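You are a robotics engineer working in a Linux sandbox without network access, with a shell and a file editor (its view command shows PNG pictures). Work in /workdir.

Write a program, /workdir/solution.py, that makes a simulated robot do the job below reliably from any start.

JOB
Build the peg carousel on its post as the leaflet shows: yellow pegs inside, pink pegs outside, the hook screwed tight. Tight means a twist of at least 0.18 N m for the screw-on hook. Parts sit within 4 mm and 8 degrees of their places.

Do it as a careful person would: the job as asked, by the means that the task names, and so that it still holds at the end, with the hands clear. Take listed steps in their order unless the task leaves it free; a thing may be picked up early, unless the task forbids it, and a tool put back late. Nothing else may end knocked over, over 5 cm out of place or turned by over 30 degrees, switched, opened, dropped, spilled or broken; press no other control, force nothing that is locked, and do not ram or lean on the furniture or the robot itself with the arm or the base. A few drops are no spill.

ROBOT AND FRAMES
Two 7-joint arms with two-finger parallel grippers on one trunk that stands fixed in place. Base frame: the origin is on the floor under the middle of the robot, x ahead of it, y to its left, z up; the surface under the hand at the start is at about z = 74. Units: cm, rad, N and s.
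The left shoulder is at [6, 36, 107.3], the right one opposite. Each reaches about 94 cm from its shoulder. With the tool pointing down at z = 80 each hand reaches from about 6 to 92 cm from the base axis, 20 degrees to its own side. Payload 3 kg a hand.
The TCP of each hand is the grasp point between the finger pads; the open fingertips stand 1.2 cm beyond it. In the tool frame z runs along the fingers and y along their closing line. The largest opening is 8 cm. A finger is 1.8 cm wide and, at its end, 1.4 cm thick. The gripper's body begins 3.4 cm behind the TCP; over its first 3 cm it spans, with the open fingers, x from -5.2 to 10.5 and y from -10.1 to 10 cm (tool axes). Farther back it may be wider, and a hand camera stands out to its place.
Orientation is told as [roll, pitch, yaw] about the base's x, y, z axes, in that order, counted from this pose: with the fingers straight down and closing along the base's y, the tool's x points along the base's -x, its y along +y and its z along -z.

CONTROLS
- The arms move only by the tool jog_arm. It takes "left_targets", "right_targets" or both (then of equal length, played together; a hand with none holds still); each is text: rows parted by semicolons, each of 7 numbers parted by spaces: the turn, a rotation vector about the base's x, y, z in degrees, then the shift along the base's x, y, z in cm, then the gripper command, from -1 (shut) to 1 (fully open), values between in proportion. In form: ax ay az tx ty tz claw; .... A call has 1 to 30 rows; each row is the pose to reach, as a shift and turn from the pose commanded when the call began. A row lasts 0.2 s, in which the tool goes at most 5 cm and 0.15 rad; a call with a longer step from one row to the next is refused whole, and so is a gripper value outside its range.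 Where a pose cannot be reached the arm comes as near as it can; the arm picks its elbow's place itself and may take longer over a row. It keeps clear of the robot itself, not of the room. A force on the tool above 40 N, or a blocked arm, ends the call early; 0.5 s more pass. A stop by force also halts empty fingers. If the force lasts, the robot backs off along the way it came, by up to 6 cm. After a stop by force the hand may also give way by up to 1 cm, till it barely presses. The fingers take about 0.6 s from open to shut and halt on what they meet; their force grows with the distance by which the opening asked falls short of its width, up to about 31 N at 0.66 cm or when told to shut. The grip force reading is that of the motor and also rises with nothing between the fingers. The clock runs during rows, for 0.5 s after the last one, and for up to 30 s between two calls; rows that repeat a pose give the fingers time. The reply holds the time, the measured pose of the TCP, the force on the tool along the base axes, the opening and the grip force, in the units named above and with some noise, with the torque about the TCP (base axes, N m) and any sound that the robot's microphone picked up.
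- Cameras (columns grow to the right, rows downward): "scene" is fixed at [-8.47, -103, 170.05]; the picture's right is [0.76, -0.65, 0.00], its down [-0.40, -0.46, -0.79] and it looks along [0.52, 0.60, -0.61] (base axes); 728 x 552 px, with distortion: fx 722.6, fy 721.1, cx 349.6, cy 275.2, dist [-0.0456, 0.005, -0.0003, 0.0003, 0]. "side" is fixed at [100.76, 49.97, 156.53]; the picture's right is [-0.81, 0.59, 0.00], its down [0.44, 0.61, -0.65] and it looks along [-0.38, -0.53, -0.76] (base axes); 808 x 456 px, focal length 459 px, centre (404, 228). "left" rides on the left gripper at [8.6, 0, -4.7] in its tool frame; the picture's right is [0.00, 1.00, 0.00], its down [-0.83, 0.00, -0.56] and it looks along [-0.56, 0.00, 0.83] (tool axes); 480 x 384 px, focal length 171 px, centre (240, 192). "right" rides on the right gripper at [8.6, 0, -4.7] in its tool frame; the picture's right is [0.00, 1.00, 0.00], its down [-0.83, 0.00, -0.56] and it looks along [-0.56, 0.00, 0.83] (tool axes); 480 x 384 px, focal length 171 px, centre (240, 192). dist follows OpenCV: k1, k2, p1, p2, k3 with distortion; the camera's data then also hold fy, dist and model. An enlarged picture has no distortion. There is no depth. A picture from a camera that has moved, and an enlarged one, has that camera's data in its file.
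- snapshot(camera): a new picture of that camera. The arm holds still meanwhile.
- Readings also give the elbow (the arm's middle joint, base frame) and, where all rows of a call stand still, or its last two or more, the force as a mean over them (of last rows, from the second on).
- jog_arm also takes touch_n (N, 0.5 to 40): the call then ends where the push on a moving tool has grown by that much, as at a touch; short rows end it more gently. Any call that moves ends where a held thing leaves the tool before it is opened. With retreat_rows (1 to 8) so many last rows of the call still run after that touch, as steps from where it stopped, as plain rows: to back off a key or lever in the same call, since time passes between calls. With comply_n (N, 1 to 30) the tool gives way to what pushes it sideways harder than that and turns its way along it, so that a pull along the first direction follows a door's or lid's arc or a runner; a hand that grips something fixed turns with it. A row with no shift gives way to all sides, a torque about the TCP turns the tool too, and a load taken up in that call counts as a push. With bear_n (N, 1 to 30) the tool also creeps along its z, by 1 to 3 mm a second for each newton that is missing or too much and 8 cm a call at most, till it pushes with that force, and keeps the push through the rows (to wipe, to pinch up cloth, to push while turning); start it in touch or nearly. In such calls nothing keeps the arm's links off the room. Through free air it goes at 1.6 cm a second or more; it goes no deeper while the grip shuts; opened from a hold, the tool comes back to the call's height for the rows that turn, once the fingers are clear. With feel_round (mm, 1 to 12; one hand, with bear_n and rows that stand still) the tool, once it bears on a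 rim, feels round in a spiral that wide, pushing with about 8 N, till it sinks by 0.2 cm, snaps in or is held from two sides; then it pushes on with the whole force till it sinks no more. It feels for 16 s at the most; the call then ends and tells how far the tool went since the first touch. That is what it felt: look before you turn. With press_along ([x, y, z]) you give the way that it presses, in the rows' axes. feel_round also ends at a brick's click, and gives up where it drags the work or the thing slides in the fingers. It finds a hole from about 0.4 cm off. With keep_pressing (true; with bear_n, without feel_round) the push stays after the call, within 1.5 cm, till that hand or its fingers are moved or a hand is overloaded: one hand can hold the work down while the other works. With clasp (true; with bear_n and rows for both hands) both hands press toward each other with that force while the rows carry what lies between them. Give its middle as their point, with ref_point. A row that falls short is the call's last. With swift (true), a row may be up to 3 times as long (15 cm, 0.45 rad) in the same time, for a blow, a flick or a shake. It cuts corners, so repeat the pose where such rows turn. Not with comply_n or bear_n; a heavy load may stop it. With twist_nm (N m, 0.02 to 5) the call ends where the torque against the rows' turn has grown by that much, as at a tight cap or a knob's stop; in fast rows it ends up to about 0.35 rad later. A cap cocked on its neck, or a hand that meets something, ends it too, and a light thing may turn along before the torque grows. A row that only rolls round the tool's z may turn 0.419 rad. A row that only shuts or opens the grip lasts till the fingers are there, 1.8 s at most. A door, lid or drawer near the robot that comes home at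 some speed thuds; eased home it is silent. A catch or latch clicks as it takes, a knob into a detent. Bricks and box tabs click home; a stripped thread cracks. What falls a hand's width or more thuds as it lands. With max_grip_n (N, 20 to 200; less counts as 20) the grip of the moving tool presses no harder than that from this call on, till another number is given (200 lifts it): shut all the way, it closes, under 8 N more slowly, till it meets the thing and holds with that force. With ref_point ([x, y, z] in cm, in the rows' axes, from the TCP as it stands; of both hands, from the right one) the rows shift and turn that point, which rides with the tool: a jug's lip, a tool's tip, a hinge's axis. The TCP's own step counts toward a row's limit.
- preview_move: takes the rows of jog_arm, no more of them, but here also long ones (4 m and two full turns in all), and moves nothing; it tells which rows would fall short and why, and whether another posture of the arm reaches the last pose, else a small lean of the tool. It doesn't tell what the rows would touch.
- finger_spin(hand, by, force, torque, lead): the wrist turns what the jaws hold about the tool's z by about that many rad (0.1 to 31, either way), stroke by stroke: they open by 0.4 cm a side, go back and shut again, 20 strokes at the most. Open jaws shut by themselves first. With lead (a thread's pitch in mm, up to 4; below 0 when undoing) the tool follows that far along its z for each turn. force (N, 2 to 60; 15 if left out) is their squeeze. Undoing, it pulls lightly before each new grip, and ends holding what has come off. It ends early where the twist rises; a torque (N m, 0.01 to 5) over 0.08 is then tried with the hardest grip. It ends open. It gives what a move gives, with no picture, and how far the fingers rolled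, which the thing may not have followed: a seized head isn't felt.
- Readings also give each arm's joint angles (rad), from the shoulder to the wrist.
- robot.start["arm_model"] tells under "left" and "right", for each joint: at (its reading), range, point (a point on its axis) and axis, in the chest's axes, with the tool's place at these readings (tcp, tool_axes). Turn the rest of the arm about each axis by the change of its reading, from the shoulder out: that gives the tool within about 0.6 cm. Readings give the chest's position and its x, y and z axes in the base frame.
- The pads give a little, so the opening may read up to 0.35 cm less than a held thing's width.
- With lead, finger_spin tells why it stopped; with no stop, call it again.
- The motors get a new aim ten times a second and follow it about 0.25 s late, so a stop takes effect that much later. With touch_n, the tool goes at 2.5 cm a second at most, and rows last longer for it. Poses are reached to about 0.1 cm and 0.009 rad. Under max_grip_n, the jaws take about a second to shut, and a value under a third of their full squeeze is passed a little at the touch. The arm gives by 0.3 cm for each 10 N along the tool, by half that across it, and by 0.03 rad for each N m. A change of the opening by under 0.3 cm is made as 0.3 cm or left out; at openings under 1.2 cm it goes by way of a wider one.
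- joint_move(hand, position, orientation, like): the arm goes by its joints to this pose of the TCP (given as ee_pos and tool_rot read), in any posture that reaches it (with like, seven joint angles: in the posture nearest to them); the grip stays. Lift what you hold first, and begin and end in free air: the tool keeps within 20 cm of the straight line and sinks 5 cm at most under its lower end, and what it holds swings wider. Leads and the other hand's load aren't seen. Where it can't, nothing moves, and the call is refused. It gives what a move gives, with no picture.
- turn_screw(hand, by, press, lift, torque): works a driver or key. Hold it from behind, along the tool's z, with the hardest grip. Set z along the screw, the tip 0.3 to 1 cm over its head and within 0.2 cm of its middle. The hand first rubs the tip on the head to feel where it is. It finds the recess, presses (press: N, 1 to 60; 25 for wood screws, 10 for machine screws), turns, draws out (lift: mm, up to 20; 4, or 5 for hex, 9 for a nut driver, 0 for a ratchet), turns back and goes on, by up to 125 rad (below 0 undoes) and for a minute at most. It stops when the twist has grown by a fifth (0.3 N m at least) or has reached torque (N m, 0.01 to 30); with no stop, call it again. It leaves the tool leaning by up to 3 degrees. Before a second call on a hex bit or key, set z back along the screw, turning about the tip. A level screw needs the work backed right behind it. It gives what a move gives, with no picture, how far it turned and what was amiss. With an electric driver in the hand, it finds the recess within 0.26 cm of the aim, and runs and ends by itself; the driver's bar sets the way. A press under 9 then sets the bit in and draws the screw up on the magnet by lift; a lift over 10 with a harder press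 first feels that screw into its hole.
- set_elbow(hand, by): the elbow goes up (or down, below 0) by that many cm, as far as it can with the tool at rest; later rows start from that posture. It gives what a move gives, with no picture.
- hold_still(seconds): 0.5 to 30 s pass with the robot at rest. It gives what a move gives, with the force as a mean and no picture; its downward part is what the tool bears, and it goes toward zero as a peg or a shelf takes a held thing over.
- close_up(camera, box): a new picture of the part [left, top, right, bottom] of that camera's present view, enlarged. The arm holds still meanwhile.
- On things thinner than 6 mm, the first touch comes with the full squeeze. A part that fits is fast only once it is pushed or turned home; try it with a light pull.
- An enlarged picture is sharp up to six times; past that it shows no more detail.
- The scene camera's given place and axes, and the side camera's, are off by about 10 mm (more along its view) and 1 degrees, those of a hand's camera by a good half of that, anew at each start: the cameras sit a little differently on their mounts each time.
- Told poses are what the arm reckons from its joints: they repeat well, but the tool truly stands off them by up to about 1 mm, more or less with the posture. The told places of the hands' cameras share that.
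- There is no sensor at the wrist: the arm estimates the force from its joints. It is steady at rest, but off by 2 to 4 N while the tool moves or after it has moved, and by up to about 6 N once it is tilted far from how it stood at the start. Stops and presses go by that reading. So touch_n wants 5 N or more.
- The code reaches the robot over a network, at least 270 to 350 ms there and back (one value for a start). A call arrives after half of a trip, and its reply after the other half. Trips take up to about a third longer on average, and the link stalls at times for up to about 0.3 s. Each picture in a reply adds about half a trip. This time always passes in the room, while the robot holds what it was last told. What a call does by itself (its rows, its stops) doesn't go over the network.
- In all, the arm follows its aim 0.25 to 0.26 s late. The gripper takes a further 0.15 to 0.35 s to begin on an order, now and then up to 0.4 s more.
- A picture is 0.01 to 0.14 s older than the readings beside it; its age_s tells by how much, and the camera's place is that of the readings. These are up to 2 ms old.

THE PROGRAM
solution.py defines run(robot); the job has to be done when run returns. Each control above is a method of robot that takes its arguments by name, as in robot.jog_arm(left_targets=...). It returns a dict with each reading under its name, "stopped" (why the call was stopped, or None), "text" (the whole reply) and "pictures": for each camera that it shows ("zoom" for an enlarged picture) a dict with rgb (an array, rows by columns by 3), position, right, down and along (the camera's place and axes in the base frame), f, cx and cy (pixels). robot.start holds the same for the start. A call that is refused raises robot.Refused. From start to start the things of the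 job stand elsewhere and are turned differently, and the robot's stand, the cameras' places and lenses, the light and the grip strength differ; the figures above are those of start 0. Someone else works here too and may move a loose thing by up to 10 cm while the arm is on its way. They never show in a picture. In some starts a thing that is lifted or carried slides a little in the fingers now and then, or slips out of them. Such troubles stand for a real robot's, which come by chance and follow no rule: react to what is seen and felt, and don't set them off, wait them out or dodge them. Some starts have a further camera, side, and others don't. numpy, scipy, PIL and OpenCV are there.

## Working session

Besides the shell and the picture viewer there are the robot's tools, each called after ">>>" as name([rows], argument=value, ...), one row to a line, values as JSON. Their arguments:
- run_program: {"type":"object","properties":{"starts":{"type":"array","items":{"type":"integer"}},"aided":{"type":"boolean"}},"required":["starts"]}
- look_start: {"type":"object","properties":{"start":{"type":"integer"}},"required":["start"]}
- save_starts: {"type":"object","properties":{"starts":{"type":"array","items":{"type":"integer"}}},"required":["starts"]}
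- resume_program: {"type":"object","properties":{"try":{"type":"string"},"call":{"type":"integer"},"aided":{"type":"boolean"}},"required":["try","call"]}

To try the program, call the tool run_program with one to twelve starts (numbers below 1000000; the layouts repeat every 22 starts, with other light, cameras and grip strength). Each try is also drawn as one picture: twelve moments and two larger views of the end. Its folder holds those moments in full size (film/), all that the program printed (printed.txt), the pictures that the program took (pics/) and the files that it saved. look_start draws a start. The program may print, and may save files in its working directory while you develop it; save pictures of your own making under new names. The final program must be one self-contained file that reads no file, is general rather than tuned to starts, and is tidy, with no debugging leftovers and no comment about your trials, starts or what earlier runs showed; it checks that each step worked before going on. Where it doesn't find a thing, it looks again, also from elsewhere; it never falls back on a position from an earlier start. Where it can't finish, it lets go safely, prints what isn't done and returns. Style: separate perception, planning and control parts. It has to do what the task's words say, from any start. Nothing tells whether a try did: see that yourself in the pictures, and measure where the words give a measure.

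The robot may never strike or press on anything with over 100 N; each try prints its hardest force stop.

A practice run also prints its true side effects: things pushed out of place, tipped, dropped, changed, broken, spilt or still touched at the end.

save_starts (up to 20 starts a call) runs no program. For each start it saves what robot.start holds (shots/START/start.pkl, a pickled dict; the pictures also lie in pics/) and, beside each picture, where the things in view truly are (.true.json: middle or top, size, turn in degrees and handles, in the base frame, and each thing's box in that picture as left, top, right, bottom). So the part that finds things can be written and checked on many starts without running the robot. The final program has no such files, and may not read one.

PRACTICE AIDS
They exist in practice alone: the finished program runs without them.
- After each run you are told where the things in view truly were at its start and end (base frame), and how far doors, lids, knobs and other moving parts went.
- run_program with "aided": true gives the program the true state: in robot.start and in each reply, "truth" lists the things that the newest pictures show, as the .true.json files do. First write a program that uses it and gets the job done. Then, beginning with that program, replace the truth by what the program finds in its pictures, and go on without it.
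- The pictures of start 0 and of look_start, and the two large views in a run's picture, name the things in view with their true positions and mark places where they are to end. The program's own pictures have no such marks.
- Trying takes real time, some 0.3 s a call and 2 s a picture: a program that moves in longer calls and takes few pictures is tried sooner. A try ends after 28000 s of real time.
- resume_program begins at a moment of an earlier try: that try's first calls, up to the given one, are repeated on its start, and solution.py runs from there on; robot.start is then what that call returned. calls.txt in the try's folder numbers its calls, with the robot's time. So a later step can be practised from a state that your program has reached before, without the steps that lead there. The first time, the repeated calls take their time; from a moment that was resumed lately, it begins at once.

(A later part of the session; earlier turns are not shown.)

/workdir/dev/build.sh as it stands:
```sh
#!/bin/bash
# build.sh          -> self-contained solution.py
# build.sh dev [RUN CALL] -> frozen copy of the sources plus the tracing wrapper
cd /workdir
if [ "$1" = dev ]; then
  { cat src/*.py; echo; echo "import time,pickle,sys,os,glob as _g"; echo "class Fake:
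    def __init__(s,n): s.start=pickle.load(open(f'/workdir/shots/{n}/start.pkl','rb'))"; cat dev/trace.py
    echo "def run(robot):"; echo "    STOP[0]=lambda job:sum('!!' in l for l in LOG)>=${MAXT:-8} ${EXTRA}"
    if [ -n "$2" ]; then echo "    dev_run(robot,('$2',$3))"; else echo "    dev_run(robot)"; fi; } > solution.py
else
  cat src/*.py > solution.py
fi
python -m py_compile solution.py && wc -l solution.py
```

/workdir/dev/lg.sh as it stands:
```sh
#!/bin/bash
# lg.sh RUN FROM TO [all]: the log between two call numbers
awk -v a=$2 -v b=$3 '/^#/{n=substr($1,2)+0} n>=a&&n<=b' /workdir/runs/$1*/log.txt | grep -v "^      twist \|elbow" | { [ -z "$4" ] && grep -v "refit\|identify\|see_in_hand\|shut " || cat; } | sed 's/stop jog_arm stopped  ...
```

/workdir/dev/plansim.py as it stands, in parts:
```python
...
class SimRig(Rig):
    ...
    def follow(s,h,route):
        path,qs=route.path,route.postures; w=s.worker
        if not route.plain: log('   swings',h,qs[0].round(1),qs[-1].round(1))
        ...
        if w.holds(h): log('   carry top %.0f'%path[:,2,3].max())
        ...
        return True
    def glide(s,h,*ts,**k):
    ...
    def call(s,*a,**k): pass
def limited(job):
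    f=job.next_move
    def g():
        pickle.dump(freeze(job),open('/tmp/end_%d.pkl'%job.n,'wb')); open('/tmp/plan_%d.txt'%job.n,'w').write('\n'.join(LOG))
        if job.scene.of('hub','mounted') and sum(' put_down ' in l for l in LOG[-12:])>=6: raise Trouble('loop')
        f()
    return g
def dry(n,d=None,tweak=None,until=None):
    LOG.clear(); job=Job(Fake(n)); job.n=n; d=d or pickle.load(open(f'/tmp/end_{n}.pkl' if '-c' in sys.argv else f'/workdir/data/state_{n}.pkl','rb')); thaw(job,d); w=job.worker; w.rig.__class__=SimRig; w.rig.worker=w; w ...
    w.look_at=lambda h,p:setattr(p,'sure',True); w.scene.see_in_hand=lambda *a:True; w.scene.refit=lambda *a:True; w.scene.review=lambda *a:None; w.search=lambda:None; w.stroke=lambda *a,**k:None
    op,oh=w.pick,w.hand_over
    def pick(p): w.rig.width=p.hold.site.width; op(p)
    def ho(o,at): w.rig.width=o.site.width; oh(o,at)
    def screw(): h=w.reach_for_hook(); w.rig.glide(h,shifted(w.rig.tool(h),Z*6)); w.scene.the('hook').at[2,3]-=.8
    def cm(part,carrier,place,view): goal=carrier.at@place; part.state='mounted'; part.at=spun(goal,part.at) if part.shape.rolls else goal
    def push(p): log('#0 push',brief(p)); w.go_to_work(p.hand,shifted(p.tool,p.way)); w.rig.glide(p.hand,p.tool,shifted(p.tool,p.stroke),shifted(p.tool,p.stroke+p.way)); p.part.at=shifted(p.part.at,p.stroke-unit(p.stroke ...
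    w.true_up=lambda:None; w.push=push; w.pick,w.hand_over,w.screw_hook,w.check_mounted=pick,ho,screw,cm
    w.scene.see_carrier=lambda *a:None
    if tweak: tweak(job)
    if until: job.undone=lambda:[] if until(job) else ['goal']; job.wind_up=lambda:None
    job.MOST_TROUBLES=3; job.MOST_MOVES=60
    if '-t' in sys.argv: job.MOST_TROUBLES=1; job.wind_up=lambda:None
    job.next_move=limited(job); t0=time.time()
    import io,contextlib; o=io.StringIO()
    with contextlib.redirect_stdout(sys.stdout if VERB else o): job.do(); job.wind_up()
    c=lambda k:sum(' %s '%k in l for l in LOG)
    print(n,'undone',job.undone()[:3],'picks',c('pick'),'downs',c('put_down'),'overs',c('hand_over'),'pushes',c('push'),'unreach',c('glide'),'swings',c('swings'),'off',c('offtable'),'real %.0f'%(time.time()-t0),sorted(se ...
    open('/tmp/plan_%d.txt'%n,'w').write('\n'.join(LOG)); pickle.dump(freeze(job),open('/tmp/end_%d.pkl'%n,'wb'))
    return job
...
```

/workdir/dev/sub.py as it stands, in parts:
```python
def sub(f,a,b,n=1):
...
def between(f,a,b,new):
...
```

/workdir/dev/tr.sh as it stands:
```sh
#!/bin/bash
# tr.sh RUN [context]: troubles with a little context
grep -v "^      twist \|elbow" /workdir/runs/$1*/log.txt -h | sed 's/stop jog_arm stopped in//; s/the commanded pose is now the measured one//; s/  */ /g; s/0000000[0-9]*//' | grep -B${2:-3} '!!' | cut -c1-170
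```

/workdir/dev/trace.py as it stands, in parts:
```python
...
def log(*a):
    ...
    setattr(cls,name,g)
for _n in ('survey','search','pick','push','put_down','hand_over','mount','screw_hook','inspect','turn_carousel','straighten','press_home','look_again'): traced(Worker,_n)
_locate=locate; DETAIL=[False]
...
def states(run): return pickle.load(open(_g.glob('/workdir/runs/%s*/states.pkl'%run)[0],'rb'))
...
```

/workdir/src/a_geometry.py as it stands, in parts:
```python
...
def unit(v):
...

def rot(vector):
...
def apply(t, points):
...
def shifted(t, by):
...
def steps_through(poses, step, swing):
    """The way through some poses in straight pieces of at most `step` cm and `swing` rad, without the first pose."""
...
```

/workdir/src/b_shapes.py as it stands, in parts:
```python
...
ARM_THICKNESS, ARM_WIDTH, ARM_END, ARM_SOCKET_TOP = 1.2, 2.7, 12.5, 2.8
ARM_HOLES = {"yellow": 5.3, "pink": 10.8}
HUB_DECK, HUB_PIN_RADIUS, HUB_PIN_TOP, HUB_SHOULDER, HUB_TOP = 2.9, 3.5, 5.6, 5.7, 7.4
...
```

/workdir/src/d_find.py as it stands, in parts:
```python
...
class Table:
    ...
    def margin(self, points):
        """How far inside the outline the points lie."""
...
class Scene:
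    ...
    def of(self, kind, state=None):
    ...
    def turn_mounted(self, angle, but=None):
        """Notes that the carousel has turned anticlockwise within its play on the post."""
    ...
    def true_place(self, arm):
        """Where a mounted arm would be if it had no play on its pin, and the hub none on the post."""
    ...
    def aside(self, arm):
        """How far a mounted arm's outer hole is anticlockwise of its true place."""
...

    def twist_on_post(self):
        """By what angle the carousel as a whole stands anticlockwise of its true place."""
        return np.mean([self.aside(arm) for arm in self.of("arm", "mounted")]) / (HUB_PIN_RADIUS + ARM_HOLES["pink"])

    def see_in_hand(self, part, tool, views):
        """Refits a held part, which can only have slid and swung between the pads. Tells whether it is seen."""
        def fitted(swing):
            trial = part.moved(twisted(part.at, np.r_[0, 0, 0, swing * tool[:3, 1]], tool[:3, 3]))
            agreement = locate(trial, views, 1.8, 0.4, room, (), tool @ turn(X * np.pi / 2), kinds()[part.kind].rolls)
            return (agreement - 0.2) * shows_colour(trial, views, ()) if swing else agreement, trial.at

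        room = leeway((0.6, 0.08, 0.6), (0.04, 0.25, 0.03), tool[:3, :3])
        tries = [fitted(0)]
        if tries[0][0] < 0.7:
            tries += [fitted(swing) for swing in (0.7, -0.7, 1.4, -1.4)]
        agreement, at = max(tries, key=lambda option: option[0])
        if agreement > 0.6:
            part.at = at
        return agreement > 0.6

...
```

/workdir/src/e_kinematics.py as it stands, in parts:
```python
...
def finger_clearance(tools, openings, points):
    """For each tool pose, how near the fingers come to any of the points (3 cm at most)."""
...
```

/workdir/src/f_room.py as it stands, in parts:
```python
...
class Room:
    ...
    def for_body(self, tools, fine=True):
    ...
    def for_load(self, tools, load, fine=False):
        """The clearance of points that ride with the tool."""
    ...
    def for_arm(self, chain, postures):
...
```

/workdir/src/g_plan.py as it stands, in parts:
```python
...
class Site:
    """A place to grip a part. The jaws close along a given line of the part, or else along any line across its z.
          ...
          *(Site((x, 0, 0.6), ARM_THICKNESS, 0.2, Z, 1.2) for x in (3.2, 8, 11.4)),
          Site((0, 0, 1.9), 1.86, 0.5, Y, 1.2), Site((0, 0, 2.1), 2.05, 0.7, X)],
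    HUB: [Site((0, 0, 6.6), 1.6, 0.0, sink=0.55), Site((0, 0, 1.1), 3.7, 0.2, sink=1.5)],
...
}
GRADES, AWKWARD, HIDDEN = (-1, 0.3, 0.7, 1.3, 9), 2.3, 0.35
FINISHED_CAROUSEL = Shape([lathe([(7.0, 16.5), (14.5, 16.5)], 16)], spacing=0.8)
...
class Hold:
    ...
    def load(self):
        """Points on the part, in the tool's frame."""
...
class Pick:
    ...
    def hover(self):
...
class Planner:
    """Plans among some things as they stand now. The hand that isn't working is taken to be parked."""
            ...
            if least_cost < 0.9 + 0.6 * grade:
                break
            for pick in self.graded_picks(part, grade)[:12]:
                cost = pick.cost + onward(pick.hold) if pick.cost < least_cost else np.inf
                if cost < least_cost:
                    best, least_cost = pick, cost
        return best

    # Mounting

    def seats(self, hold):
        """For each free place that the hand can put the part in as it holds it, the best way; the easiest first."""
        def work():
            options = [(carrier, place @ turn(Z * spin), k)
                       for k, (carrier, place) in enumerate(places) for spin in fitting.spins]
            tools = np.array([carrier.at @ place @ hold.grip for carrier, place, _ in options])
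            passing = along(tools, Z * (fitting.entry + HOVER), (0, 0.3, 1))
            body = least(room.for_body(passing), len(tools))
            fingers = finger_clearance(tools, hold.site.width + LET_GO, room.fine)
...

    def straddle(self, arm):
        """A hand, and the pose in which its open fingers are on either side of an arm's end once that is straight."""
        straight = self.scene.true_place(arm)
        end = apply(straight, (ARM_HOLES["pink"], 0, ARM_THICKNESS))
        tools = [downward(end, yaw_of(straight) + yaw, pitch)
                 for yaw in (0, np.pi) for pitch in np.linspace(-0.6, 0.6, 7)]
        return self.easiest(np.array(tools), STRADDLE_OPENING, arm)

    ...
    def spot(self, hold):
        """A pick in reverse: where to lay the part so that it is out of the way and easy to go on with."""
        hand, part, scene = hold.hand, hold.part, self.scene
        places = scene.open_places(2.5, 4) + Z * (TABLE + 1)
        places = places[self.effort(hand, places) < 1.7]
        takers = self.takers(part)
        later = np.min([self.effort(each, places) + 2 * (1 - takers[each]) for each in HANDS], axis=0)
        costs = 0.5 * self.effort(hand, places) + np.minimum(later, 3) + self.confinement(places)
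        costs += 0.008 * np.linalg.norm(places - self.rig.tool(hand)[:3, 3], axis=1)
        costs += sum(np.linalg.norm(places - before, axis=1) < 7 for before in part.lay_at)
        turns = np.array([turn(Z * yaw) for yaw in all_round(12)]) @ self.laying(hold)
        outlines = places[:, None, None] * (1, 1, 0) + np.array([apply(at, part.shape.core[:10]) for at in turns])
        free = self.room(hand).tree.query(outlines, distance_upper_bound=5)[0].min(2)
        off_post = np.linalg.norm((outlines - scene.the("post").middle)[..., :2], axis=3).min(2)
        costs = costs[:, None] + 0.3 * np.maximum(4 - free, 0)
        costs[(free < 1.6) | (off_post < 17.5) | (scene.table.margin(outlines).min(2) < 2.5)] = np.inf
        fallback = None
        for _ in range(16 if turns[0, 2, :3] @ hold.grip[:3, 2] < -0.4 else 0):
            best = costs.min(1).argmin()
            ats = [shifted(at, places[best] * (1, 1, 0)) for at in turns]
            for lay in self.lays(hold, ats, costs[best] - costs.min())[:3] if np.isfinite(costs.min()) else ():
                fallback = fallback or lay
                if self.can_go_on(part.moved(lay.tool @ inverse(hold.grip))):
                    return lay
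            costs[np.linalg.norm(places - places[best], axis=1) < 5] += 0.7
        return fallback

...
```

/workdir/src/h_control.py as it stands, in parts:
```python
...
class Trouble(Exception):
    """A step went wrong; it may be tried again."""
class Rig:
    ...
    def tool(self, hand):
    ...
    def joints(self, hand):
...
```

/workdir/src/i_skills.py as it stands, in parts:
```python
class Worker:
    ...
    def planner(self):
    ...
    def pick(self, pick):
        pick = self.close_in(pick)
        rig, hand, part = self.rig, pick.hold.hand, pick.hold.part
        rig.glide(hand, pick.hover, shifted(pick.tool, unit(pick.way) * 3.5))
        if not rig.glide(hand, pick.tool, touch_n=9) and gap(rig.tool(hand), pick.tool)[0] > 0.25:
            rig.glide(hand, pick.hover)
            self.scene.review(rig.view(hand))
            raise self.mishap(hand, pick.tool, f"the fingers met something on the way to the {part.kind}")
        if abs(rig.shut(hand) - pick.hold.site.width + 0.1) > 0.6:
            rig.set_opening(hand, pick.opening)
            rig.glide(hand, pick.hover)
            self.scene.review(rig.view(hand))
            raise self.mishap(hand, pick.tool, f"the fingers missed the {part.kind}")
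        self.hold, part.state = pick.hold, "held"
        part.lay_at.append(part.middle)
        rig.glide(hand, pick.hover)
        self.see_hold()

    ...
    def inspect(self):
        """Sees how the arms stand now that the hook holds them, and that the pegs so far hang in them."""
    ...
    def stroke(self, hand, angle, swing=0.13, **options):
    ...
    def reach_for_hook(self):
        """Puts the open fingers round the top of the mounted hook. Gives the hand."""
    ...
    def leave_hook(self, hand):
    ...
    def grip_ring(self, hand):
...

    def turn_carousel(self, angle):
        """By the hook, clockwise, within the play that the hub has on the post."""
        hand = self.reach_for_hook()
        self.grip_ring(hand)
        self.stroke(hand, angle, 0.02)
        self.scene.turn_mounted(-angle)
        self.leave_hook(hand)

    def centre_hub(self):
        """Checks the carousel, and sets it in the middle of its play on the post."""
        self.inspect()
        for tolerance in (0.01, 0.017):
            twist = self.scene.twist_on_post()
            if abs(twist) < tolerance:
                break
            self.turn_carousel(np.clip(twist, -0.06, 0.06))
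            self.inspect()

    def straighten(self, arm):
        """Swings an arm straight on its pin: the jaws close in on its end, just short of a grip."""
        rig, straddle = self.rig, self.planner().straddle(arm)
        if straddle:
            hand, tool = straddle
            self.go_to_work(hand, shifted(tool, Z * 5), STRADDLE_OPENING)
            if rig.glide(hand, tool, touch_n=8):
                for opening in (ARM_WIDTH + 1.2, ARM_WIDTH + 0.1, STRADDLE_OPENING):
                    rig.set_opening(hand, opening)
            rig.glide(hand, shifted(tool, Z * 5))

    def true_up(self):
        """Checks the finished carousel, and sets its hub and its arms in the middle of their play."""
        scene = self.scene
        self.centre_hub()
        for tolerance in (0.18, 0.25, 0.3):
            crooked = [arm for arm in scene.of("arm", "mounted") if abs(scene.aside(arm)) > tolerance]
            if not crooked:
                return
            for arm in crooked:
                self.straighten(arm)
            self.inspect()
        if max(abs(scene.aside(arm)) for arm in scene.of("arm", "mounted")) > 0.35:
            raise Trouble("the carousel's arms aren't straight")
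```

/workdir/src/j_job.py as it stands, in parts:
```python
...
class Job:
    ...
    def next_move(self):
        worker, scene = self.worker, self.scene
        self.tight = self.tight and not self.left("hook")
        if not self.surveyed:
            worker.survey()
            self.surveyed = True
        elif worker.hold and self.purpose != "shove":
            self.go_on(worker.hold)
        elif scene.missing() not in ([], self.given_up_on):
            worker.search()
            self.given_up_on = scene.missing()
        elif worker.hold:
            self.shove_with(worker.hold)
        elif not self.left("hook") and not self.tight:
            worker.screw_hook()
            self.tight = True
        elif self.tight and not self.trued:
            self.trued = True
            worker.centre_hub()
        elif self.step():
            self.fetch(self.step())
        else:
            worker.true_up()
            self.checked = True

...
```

```bash
cd /workdir; cat > dev/margins.py <<'E'
import glob,re,pickle,numpy as np,sys,collections
M=collections.defaultdict(list); n=0
for d in sorted(glob.glob('/workdir/runs/0[34]*')):
    if int(d.split('/')[-1][:3])<int(sys.argv[1]): continue
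    ss=pickle.load(open(d+'/states.pkl','rb')); lo,hi=ss[-1]['table']; n+=1
    for l in open(d+'/log.txt'):
        if l.startswith('#') and l.split()[3] in('pick','put_down','hand_over'):
            p=np.array(re.findall(r'\[([^\]]*)\]',l)[-1].split(),float); k=next((k for k in('peg','hook','hub','arm') if ' '+k+' ' in l),'')
            M[l.split()[3],k].append(min((p[:2]-lo).min(),hi[1]-p[1]))
for k,v in sorted(M.items()): print(k,'per run',(np.histogram(v,[-9,3,5,7,9,12,15,99])[0]/n).round(2))
E
python dev/margins.py 36; for r in 111 113 114 115 128; do echo == $r; dev/tr.sh 039_start$r 3 | grep -v "see_in_hand\|refit" | grep -B3 "missed\|doesn't\|straight\|planned" | cut -c1-160; done
```

```text
('hand_over', '') per run [ 0.    0.    0.    0.    0.    0.05 14.55]
('pick', 'arm') per run [0.05 0.14 0.14 0.73 1.45 0.68 6.23]
('pick', 'hook') per run [0.   0.14 0.05 0.   0.09 0.09 0.86]
('pick', 'hub') per run [0.   0.05 0.14 0.18 0.36 0.05 0.36]
('pick', 'peg') per run [ 0.23  0.59  0.59  1.14  2.    2.59 14.14]
('put_down', 'arm') per run [0.   0.   0.09 0.23 0.27 0.45 2.09]
('put_down', 'hook') per run [0.   0.   0.   0.   0.   0.05 0.14]
('put_down', 'hub') per run [0.   0.   0.   0.   0.   0.   0.14]
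('put_down', 'peg') per run [0.   0.5  0.45 1.05 1.41 2.41 3.86]
== 111
#825 t1665 r1410 pick right arm site(0, 0, 1.9) [ 87.34 -48.16 76.07] tilt15 open3.7 cost0.69
 #829 identify arm True agree 1.00 at [ 93.08 -48.36 75.35] axis [0. 0. 1.] moved [ 0.02 0.04 -0.04]
 shut 2.57 force 38.1 [-1.9 -1.6 2.9]
 !! the fingers missed the arm
#835 t1687 r1424 pick right arm site(0, 0, 1.9) [ 87.35 -48.13 76.03] tilt15 open3.7 cost1.15
 #838 identify arm True agree 1.00 at [ 93.1 -48.46 75.33] axis [-0. 0. 1.] moved [ 0.02 -0.08 -0.04]
 shut 2.57 force 37.6 [-0.5 -0.1 3.4]
 !! the fingers missed the arm
--
#1255 t2526 r2204 pick left yellow peg site(0, 0, -3.45) [70.83 31.88 75.6 ] tilt15 open7.5 cost1.48
 #1262 identify yellow peg True agree 0.96 at [70.79 31.79 74.85] axis [ 0.99 -0.01 0.12] moved [-0.04 -0.09 0.12]
 !! the yellow peg can't be gripped as planned
--
 #1492 identify pink peg True agree 0.99 at [62.94 27.14 74.99] axis [-0.12 -0.99 0.08] moved [ 0.04 -0.03 0.05]
#1492 t3025 r2569 pick left pink peg site(0, 0, -3.45) [60.86 27.67 75.6 ] tilt15 open8.0 cost1.46
 #1496 identify pink peg True agree 0.96 at [60.92 27.67 74.93] axis [-0.13 -0.99 0.11] moved [ 0.07 -0.01 0.06]
 !! the pink peg can't be gripped as planned
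== 113
#499 t958 r807 mount on hub [ 48.66 -30.32 86.97] tilt2 cost1.41
 #506 row 2 (right hand): the force on the tool changed by as much as was asked; the commanded pose now lies on the row's lin ([48.5, -30.2, 89.0], [-2.0, 1.0, 
 #509 row 2 (right hand): it sank and bears again, or is held from two sides; ([48.3, -30.6, 87.0], [0.0, 2.0, 3.0])
 !! the arm doesn't go on
== 114
 #194 identify pink peg True agree 0.99 at [65.39 36.78 74.83] axis [ 0.88 -0.47 0.08] moved [ 0.06 0.33 -0.13]
#194 t380 r362 pick right pink peg site(0, 0, -3.1) [79.68 0.66 75.82] tilt30 open4.9 cost2.97
 #201 identify pink peg True agree 0.93 at [79.66 0.58 74.86] axis [0.36 0.93 0.11] moved [ 0.11 0.24 -0.07]
 !! the pink peg can't be gripped as planned
#201 t399 r377 pick right pink peg site(0, 0, -4.3) [79.35 -0.21 75.54] tilt15 open2.9 cost4.11
 #204 identify pink peg True agree 0.98 at [79.65 0.49 74.8 ] axis [0.36 0.93 0.1 ] moved [-0.04 -0.07 -0.09]
 !! the pink peg can't be gripped as planned
== 115
 #312 identify yellow peg True agree 0.97 at [41.61 58.55 74.74] axis [-0.86 -0.5 0.12] moved [ 0.06 0. -0.15]
#312 t614 r574 pick left pink peg site(0, 0, -4.3) [47.94 0.26 76.62] tilt15 open1.7 cost1.11
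 #316 identify pink peg True agree 0.94 at [48.73 0.99 75.87] axis [0.78 0.59 0.21] moved [0.12 0.18 0.01]
 !! the pink peg can't be gripped as planned
== 128
#745 t1472 r1311 pick right yellow peg site(0, 0, -3.45) [57.33 24.23 75.73] tilt30 open8.0 cost1.88
 #748 identify yellow peg True agree 0.97 at [57.37 24.17 74.85] axis [-0.36 -0.93 0.11] moved [ 0.02 -0.05 -0.01]
 !! the yellow peg can't be gripped as planned
#748 t1481 r1318 pick left pink peg site(0, 0, -3.45) [81.11 34.51 75.44] tilt0 open8.0 cost1.54
 #755 identify pink peg True agree 0.92 at [81. 34.47 74.85] axis [0.02 0.99 0.11] moved [-0.12 -0.03 -0.01]
 !! the pink peg can't be gripped as planned
--
#861 t1720 r1535 pick left yellow peg site(0, 0, -3.45) [73.35 37.07 75.68] tilt30 open8.0 cost2.10
 #864 identify yellow peg True agree 0.89 at [73.38 37.19 74.92] axis [ 0.33 -0.94 0.1 ] moved [-0.04 0.09 0.02]
 !! the yellow peg can't be gripped as planned
```

```bash
cd /workdir; for r in 111 112 113 114 115 128; do echo == $r; grep "aside\|straighten\|turn_carousel\|straight" runs/039_start$r/log.txt | cut -c1-110; grep "      twist" runs/039_start$r/log.txt | tail -3 | awk '{printf $2" "}'; echo; done; dev/lg.sh 039_start113 499 540 all | head -30; dev/lg.sh 039_start111 825 870 all | head -30
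```

```text
== 111
      aside [0.2, 0.05, 0.18, 0.05, -0.04, -0.01]
      aside [-0.64, -0.72, -0.75, -0.93, -0.82, -0.82]
#1850 t3761 r3160 turn_carousel -0.05455524869549533
      aside [0.13, 0.06, 0.04, -0.18, -0.05, -0.05]
0.16 0.20 0.33 
== 112
      aside [0.05, -0.01, 0.01, -0.04, -0.13, -0.11]
      aside [0.17, 0.45, 0.54, 0.4, 0.26, 0.28]
#1094 t2192 r1959 turn_carousel 0.024523100492509737
      aside [-0.13, 0.15, 0.33, 0.18, 0.02, 0.01]
#1126 t2259 r2014 straighten arm [50.04 -9.81 87.05]
#1133 t2272 r2021 straighten arm [66.   -9.58 86.84]
      aside [-0.29, -0.01, -0.05, -0.15, -0.1, -0.14]
#1153 t2303 r2042 straighten arm [50.06 -0.23 86.97]
      aside [-0.03, 0.07, 0.03, -0.07, -0.05, -0.06]
0.12 0.25 0.34 
== 113
      aside [0.34, 0.28, 0.25, 0.2, 0.27, 0.23]
#749 t1462 r1327 turn_carousel 0.018165826084255154
      aside [0.03, -0.04, -0.07, -0.13, -0.02, -0.08]
      aside [-0.15, -0.26, -0.22, -0.14, -0.33, -0.37]
#1277 t2498 r2271 turn_carousel -0.017129398984320744
      aside [0.15, 0.04, 0.07, 0.14, -0.03, -0.1]
0.27 0.31 0.37 
== 114
      aside [0.28, 0.27, 0.39, 0.63, 0.31, 0.29]
#818 t1542 r1479 turn_carousel 0.025309670711207908
      aside [-0.47, -0.51, -0.37, -0.14, -0.47, -0.48]
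#840 t1576 r1510 turn_carousel -0.028342584049046052
      aside [0.03, -0.0, 0.14, 0.37, 0.05, 0.03]
      aside [0.32, 0.36, 0.49, 0.64, 0.41, 0.29]
#1406 t2702 r2463 turn_carousel 0.029224589761535635
      aside [-0.02, 0.04, 0.1, 0.31, 0.04, -0.04]
#1428 t2740 r2493 straighten arm [ 62.75 -10.72  86.68]
      aside [-0.27, -0.24, -0.17, 0.01, -0.17, -0.31]
#1452 t2790 r2520 straighten arm [ 62.77 -29.18  86.78]
#1459 t2804 r2529 straighten arm [ 55.04 -15.16  86.77]
      aside [-0.0, 0.01, 0.06, 0.27, 0.01, -0.07]
0.25 0.30 0.37 
== 115
      aside [-0.12, -0.13, -0.13, -0.15, -0.17, -0.14]
      aside [0.08, 0.06, 0.09, -0.42, -0.0, 0.04]
#1240 t2414 r2182 straighten arm [45.16  4.84 86.85]
      aside [0.42, 0.41, 0.45, 0.04, 0.35, 0.39]
#1268 t2469 r2213 straighten arm [52.76  9.25 86.84]
#1275 t2482 r2222 straighten arm [60.85  4.85 86.84]
#1285 t2507 r2235 straighten arm [61.12 -4.35 86.84]
#1296 t2534 r2250 straighten arm [53.21 -9.21 86.81]
#1306 t2558 r2262 straighten arm [45.12 -4.79 86.87]
      aside [-0.04, 0.01, 0.0, -0.36, -0.05, -0.01]
#1338 t2625 r2299 straighten arm [45.09  4.82 86.85]
      aside [0.46, 0.53, 0.52, 0.22, 0.34, 0.49]
      aside [0.36, 0.42, 0.41, 0.11, 0.35, 0.38]
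#1388 t2722 r2352 turn_carousel 0.023737236043625133
      aside [0.12, 0.17, 0.16, -0.12, 0.11, 0.15]
0.27 0.31 0.33 
== 128
      aside [-0.22, -0.21, -0.23, -0.25, -0.24, -0.2]
#570 t1124 r1026 turn_carousel -0.015765703365984273
      aside [-0.01, -0.02, -0.0, -0.04, -0.02, 0.01]
      aside [0.08, -0.68, 0.16, 0.1, 0.22, 0.06]
#1183 t2377 r2137 straighten arm [55.17 -5.09 86.85]
#1197 t2406 r2151 straighten arm [ 55.04 -14.74  86.95]
      aside [0.02, -0.12, 0.07, 0.02, 0.04, -0.02]
0.28 0.29 0.33 
#499 t958 mount on hub [ 48.66 -30.32 86.97] tilt2 cost1.41
 #506 row 2 (right hand): touch ([48.5, -30.2, 89.0], [-2.0, 1.0, -2.0])
 #509 row 2 (right hand): it sank and bears again, or is held from two sides; ([48.3, -30.6, 87.0], [0.0, 2.0, 3.0])
 !! the arm doesn't go on
#512 t980 put_down right arm site(7.5, 0, 0.6) [ 42.9 -42.5 75.46] tilt8 open4.1 cost0.22
 #521 identify arm True agree 0.99 at [ 43.64 -43.91 75.35] axis [-0. 0. 1.] moved [-0.13 -0.08 -0.08]
#521 t995 pick right arm site(4, 0, 0.6) [ 44.48 -45.43 75.35] tilt0 open4.5 cost0.21
 #524 identify arm True agree 0.99 at [ 43.78 -43.86 75.34] axis [ 0. -0.01 1. ] moved [ 0.14 0.06 -0.08]
 shut 2.65 force 30.1 [-1.6 0.4 0.9]
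#529 t1010 mount on hub [ 51.72 -28.75 87.06] tilt2 cost1.13
 #536 row 2 (right hand): touch ([51.7, -28.7, 89.1], [-1.0, 1.0, -2.0])
 #539 row 2 (right hand): it sank and bears again, or is held from two sides; ([51.5, -28.8, 86.4], [1.0, 2.0, 0.0])
 #545 refit arm agree 1.00 moved [0.04 0.03 0.09] tilt 2.8 turn 2.9
#825 t1665 pick right arm site(0, 0, 1.9) [ 87.34 -48.16 76.07] tilt15 open3.7 cost0.69
 #829 identify arm True agree 1.00 at [ 93.08 -48.36 75.35] axis [0. 0. 1.] moved [ 0.02 0.04 -0.04]
 shut 2.57 force 38.1 [-1.9 -1.6 2.9]
 !! the fingers missed the arm
#835 t1687 pick right arm site(0, 0, 1.9) [ 87.35 -48.13 76.03] tilt15 open3.7 cost1.15
 #838 identify arm True agree 1.00 at [ 93.1 -48.46 75.33] axis [-0. 0. 1.] moved [ 0.02 -0.08 -0.04]
 shut 2.57 force 37.6 [-0.5 -0.1 3.4]
 !! the fingers missed the arm
#844 t1704 pick right arm site(4, 0, 0.6) [ 91.36 -48.39 75.59] tilt30 open4.5 cost1.06
 #847 identify arm True agree 1.00 at [ 93.11 -48.51 75.34] axis [-0. 0.01 1. ] moved [ 0.01 -0.14 0. ]
 shut 2.63 force 38.7 [-2. -1.5 2.1]
#852 t1717 put_down right arm site(4, 0, 0.6) [ 64.59 -60.98 75.76] tilt29 open4.1 cost0.06
 #861 identify arm True agree 1.00 at [ 63.65 -62.42 75.34] axis [-0. 0.01 1. ] moved [-0.05 0.08 -0.05]
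#861 t1734 pick right arm site(4, 0, 0.6) [ 64.51 -60.92 75.35] tilt0 open4.5 cost0.14
 #865 identify arm True agree 0.99 at [ 63.77 -62.46 75.33] axis [-0. -0. 1.] moved [ 0.12 -0.03 0.02]
 shut 2.65 force 37.8 [-0.8 -1. 2.2]
#870 t1751 mount on hub [ 68.07 -17.39 87.08] tilt2 cost0.51
 #873 refit hub agree 0.84 moved [-0.03 -0.14 -0.01] tilt 0.2 turn 0.2
 #875 refit hub agree 0.91 moved [ 0.03 0.01 -0.01] tilt 0.2 turn 0.3
 #882 refit arm agree 0.84 moved [-0.04 0.02 -0.05] tilt 1.1 turn 1.2
```

```bash
cd /workdir; cat > /tmp/e1.py <<'EOF'
exec(open('dev/sub.py').read())
G='g_plan.py'; I='i_skills.py'; D='d_find.py'
sub(G,'Site((0, 0, 1.9), 1.86, 0.5, Y, 1.2)','Site((-0.3, 0, 1.9), 1.86, 0.5, Y, 1.2)')
sub(G,'''    # Mounting

    def seats''','''    def way_up(self, pick):
        """The poses through which a gripped part is lifted. Near the table's edge it goes inward while it is low."""
        hold, table, room = pick.hold, self.scene.table, self.room(pick.hold.hand, pick.hold.part)
        middle = hold.part.middle
        inward = np.r_[np.clip(middle[:2], table.low + SAFE_MARGIN, table.high + (99, -SAFE_MARGIN)) - middle[:2], 0]
        options = [(rise, share * rot(Z * swing) @ inward / np.cos(swing))
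                   for share in (1, 0.7, 0.4) for rise in (1.3, 3.5) for swing in (0, 0.4, -0.4, 0.8, -0.8)]
        for rise, shift in options if np.linalg.norm(inward) > 2 else ():
            raised = shifted(pick.tool, rise * unit(pick.way))
            corners = [raised, shifted(raised, shift), shifted(pick.hover, shift)]
            path = steps_through(corners, 0.5, 1)
            if (room.for_load(path, hold.load, True).min() > 0.6 and room.for_body(path).min() > 1
                    and finger_clearance(path, hold.site.width, room.fine).min() > 0.6):
                postures = self.chains[hold.hand].follow(self.rig.joints(hold.hand), path[::3])
                if postures is not None and room.for_arm(self.chains[hold.hand], postures).min() > 1.5:
                    return corners
        return [pick.hover]

    # Mounting

    def seats''')
sub(G,'''GRADES, AWKWARD, HIDDEN = (-1, 0.3, 0.7, 1.3, 9), 2.3, 0.35''','''GRADES, AWKWARD, HIDDEN, SAFE_MARGIN = (-1, 0.3, 0.7, 1.3, 9), 2.3, 0.35, 13.0''')
sub(G,'''        costs += 0.008 * np.linalg.norm(places - self.rig.tool(hand)[:3, 3], axis=1)
''','''        costs += 0.008 * np.linalg.norm(places - self.rig.tool(hand)[:3, 3], axis=1)
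        costs += 0.01 * np.maximum(SAFE_MARGIN - scene.table.margin(places), 0) ** 2
''')
sub(I,'''        self.hold, part.state = pick.hold, "held"
        part.lay_at.append(part.middle)
        rig.glide(hand, pick.hover)
''','''        self.hold, part.state = pick.hold, "held"
        part.lay_at.append(part.middle)
        rig.glide(hand, *self.planner().way_up(pick))
''')
# truing
between(D,'''    def twist_on_post(self):''','''    def see_in_hand''','''    def asides(self):
        return np.array([self.aside(arm) for arm in self.of("arm", "mounted")])

''')
sub(G,'''    def straddle(self, arm):
        """A hand, and the pose in which its open fingers are on either side of an arm's end once that is straight."""
        straight = self.scene.true_place(arm)
        end = apply(straight, (ARM_HOLES["pink"], 0, ARM_THICKNESS))
''','''    def straddle(self, arm):
        """A hand, and the pose that has its open fingers on either side of an arm's end once that is like the rest."""
        straight = self.scene.true_place(arm)
        end = apply(straight, (ARM_HOLES["pink"], np.median(self.scene.asides()), ARM_THICKNESS))
''')
between(I,'''    def turn_carousel(self, angle):''','''    def straighten(self, arm):''','''    def centre_hub(self):
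        """Turns the carousel by its hook, within the play on the post, so that its arms are off alike to both sides."""
        asides = self.scene.asides()
        angle = np.clip((asides.max() + asides.min()) / 2 / (HUB_PIN_RADIUS + ARM_HOLES["pink"]), -0.06, 0.06)
        hand = self.reach_for_hook()
        self.grip_ring(hand)
        self.stroke(hand, angle, 0.02)
        self.scene.turn_mounted(-angle)
        self.leave_hook(hand)

''')
between(I,'''    def true_up(self):''',None,'''    def true_up(self, tolerances):
        """Checks the carousel, and sets its hub and arms right till the arms' ends are within a growing tolerance."""
        self.inspect()
        for tolerance in tolerances:
            arms, asides = self.scene.of("arm", "mounted"), self.scene.asides()
            if np.abs(asides).max() < tolerance:
                return
            if np.ptp(asides) > 2 * tolerance - 0.06:
                self.straighten(arms[np.abs(asides - np.median(asides)).argmax()])
            else:
                self.centre_hub()
            self.inspect()
        if np.abs(self.scene.asides()).max() > tolerances[-1] + 0.04:
            raise Trouble("the carousel's arms aren't straight")
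''')
J='j_job.py'
sub(J,'worker.centre_hub()','worker.true_up((0.45, 0.55))')
sub(J,'worker.true_up()','worker.true_up(np.linspace(0.18, 0.3, 7))')
EOF
python /tmp/e1.py; sed -i "s/'turn_carousel'/'centre_hub'/" dev/trace.py; awk 'length>120{print FILENAME":"FNR": "$0}' src/*.py; python dev/unused.py; cat dev/st.py; sed -n 50,80p dev/plansim.py
```

```text
def run
undefined set()
import sys; _a=sys.argv; sys.argv=['x']
exec(open('/workdir/dev/why.py').read().split("if __name__=='__main__':\n    for n in map")[0]); sys.argv=_a
def at(run,call=None):
    """the job as it stood at a move boundary of a run"""
    ss=states(run); d=ss[-1] if call is None else [s for s in ss if s['call']==call][-1]
    job=Job(Fake(int(run.split('start')[1])%22)); thaw(job,d); job.worker.rig.reading=d['reading']; return job
def show(job,kinds_=None):
    for t in job.scene.things:
        if kinds_ is None or t.kind in kinds_: print(' ',t.kind,t.state,np.round(t.middle,2),'z-axis',np.round(t.at[:3,2],2),'yaw %.1f'%np.degrees(yaw_of(t.at)))
def pic(run,call,job,hand,opening=8.0):
    """the picture of that call as a View"""
    import glob,os,json
    d=glob.glob('/workdir/runs/%s*'%run)[0]
    calls=[int(l.split()[0]) for l in open(d+'/calls.txt') if l.split()[-1] in('snapshot','close_up')]
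    files=sorted((f for f in glob.glob(d+'/pics/*.png') if not os.path.basename(f).startswith('000')),key=lambda f:int(os.path.basename(f).split('_')[0]))
    f=dict(zip(calls[len(calls)-len(files):],files))[call]
    p={k:np.array(v) if isinstance(v,list) else v for k,v in json.load(open(f[:-4]+'.json')).items()}; p['rgb']=cv2.imread(f)[...,::-1].copy()
    v=View(p,job.worker.rig.cameras[hand],[])
    m=v.told@inverse(CAMERA_MOUNT); v.blockers=[Thing('gripper',gripper_shape(opening,False),m)]
    return v
    def push(p): log('#0 push',brief(p)); w.go_to_work(p.hand,shifted(p.tool,p.way)); w.rig.glide(p.hand,p.tool,shifted(p.tool,p.stroke),shifted(p.tool,p.stroke+p.way)); p.part.at=shifted(p.part.at,p.stroke-unit(p.stroke))
    w.true_up=lambda:None; w.push=push; w.pick,w.hand_over,w.screw_hook,w.check_mounted=pick,ho,screw,cm
    w.scene.see_carrier=lambda *a:None
    if tweak: tweak(job)
    if until: job.undone=lambda:[] if until(job) else ['goal']; job.wind_up=lambda:None
    job.MOST_TROUBLES=3; job.MOST_MOVES=60
    if '-t' in sys.argv: job.MOST_TROUBLES=1; job.wind_up=lambda:None
    job.next_move=limited(job); t0=time.time()
    import io,contextlib; o=io.StringIO()
    with contextlib.redirect_stdout(sys.stdout if VERB else o): job.do(); job.wind_up()
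    c=lambda k:sum(' %s '%k in l for l in LOG)
    print(n,'undone',job.undone()[:3],'picks',c('pick'),'downs',c('put_down'),'overs',c('hand_over'),'pushes',c('push'),'unreach',c('glide'),'swings',c('swings'),'off',c('offtable'),'real %.0f'%(time.time()-t0),sorted(set(o.getvalue().replace('Trying again: ','').split('\n'))-{''}),flush=True)
    open('/tmp/plan_%d.txt'%n,'w').write('\n'.join(LOG)); pickle.dump(freeze(job),open('/tmp/end_%d.pkl'%n,'wb'))
    return job
def ended(n):
    job=Job(Fake(n)); d=pickle.load(open('/tmp/end_%d.pkl'%n,'rb')); thaw(job,d); job.worker.rig.reading=d['reading']; return job
if __name__=='__main__':
    for n in [int(a) for a in sys.argv[1:] if a.isdigit()]: job=dry(n)
```

```bash
cd /workdir; python - <<'E'
s=open('dev/plansim.py').read()
s=s.replace("w.true_up=lambda:None;","w.true_up=lambda *a:None; w.look_again=lambda p,*a:setattr(p,'sure',True); w.view_past=lambda *a:None;")
s=s.replace("def limited(job):","""_wu=Planner.way_up
def _wu2(s,p):
    t=time.time(); r=_wu(s,p); T=s.scene.table; m=lambda x:min((x[:2]-T.low).min(),T.high[1]-x[1]); a=p.hold.part.middle
    if m(a)<11: log('   wayup %s m%.0f->%.0f rise %.1f %.1fs'%(p.hold.part.kind,m(a),m(a+r[-1][:3,3]-p.hover[:3,3]),r[0][2,3]-p.tool[2,3],time.time()-t))
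    return r
Planner.way_up=_wu2
def limited(job):""")
open('dev/plansim.py','w').write(s)
E
(timeout 550 python dev/plansim.py 0 3 4 2>&1 | cut -c1-250) & (timeout 550 python dev/plansim.py 5 7 9 2>&1 | cut -c1-250); wait; grep -h wayup /tmp/plan_{0,3,4,5,7,9}.txt | tr '\n' ';' | sed 's/ *wayup//g'
```

```text
5 undone ['6 x yellow peg to mount', '6 x pink peg to mount', 'the hook to screw tight'] picks 18 downs 10 overs 4 pushes 1 unreach 0 swings 0 off 0 real 58 ["dry.<locals>.<lambda>() got an unexpected keyword argument 'without'."]
7 undone ['6 x yellow peg to mount', '6 x pink peg to mount', 'the hook to screw tight'] picks 20 downs 12 overs 1 pushes 0 unreach 0 swings 0 off 0 real 32 ["dry.<locals>.<lambda>() got an unexpected keyword argument 'without'."]
9 undone ['6 x yellow peg to mount', '6 x pink peg to mount', 'the hook to screw tight'] picks 15 downs 7 overs 2 pushes 1 unreach 0 swings 2 off 0 real 50 ["dry.<locals>.<lambda>() got an unexpected keyword argument 'without'."]
0 undone ['6 x yellow peg to mount', '6 x pink peg to mount', 'the hook to screw tight'] picks 21 downs 13 overs 1 pushes 0 unreach 0 swings 1 off 0 real 35 ["dry.<locals>.<lambda>() got an unexpected keyword argument 'without'."]
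3 undone ['6 x yellow peg to mount', '6 x pink peg to mount', 'the hook to screw tight'] picks 21 downs 13 overs 4 pushes 1 unreach 0 swings 1 off 0 real 71 ["dry.<locals>.<lambda>() got an unexpected keyword argument 'without'."]
4 undone ['6 x yellow peg to mount', '6 x pink peg to mount', 'the hook to screw tight'] picks 19 downs 11 overs 4 pushes 3 unreach 0 swings 0 off 0 real 94 ["dry.<locals>.<lambda>() got an unexpected keyword argument 'without'."]
 arm m6->13 rise 3.5 0.1s; hook m7->13 rise 1.3 0.0s; pink peg m6->13 rise 3.5 0.1s; hub m6->13 rise 1.3 0.1s; arm m10->13 rise 1.3 0.0s; arm m9->13 rise 3.5 0.1s; pink peg m3->13 rise 1.3 0.1s; arm m9->13 rise 1.3 0.0s; arm m9->13 rise 1.3 0.0s; arm m3->13 rise 1.3 0.1s; hub m10->13 rise 1.3 0.0s; arm m11->13 rise 1.3 0.0s; arm m11->13 rise 1.3 0.0s; arm m8->13 rise 1.3 0.1s; arm m8->13 rise 1.3 0.0s; hub m9->13 rise 1.3 0.1s; arm m9->13 rise 1.3 0.1s; arm m9->13 rise 3.5 0.1s; arm m9->13 rise 1.3 0.1s; arm m6->13 rise 1.3 0.1s; arm m6->13 rise 3.5 0.1s; arm m9->13 rise 1.3 0.0s;
```

```bash
cd /workdir; sed -i "s/w.scene.refit=lambda \*a:True;/w.scene.refit=lambda *a,**k:True; w.scene.see_on_stud=lambda *a:True;/" dev/plansim.py
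(timeout 560 python dev/plansim.py 0 1 12 2>&1 | cut -c1-250) & (timeout 560 python dev/plansim.py 7 8 18 2>&1 | cut -c1-250); wait; grep -h wayup /tmp/plan_{0,1,12,7,8,18}.txt | tr '\n' ';' | sed 's/ *wayup//g; s/ 0\.[0-9]s//g'
```

```text
0 undone [] picks 33 downs 13 overs 13 pushes 0 unreach 0 swings 2 off 0 real 138 []
1 undone [] picks 39 downs 19 overs 15 pushes 2 unreach 0 swings 3 off 0 real 191 []
12 undone [] picks 31 downs 11 overs 14 pushes 2 unreach 0 swings 6 off 0 real 187 []
7 undone [] picks 32 downs 12 overs 13 pushes 0 unreach 0 swings 2 off 0 real 136 []
8 undone [] picks 37 downs 17 overs 18 pushes 5 unreach 0 swings 4 off 0 real 230 []
18 undone [] picks 33 downs 13 overs 15 pushes 1 unreach 0 swings 5 off 0 real 158 []
 arm m6->13 rise 3.5; hook m7->13 rise 1.3; pink peg m6->13 rise 3.5; hub m6->13 rise 1.3; arm m10->13 rise 1.3; yellow peg m11->11 rise 7.0; yellow peg m9->13 rise 3.5; pink peg m9->13 rise 1.3; arm m3->13 rise 3.5; hub m9->12 rise 1.3; yellow peg m9->13 rise 3.5; yellow peg m9->13 rise 1.3; pink peg m9->13 rise 1.3; arm m7->13 rise 1.3; arm m9->13 rise 1.3; arm m9->13 rise 1.3; yellow peg m6->13 rise 3.5; yellow peg m6->6 rise 7.0; pink peg m9->13 rise 1.3; pink peg m9->13 rise 1.3; pink peg m9->13 rise 1.3; arm m8->13 rise 1.3; arm m8->13 rise 1.3; hub m9->13 rise 1.3; arm m9->13 rise 1.3; arm m9->13 rise 3.5; pink peg m6->13 rise 1.3; pink peg m11->13 rise 1.3; arm m8->13 rise 3.5; pink peg m7->13 rise 1.3; hub m9->12 rise 1.3; arm m9->13 rise 1.3; arm m8->13 rise 3.5; arm m11->13 rise 1.3; yellow peg m9->13 rise 3.5; pink peg m0->5 rise 1.3; arm m10->13 rise 1.3; hub m10->13 rise 1.3; arm m9->13 rise 1.3; hook m10->13 rise 1.3; yellow peg m3->3 rise 7.0; yellow peg m9->13 rise 1.3; yellow peg m9->12 rise 3.5;
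```

```bash
cd /workdir; mkdir -p backup/src_o; cp src/*.py backup/src_o/; MAXT=30 dev/build.sh dev
```

```text
3441 solution.py
```

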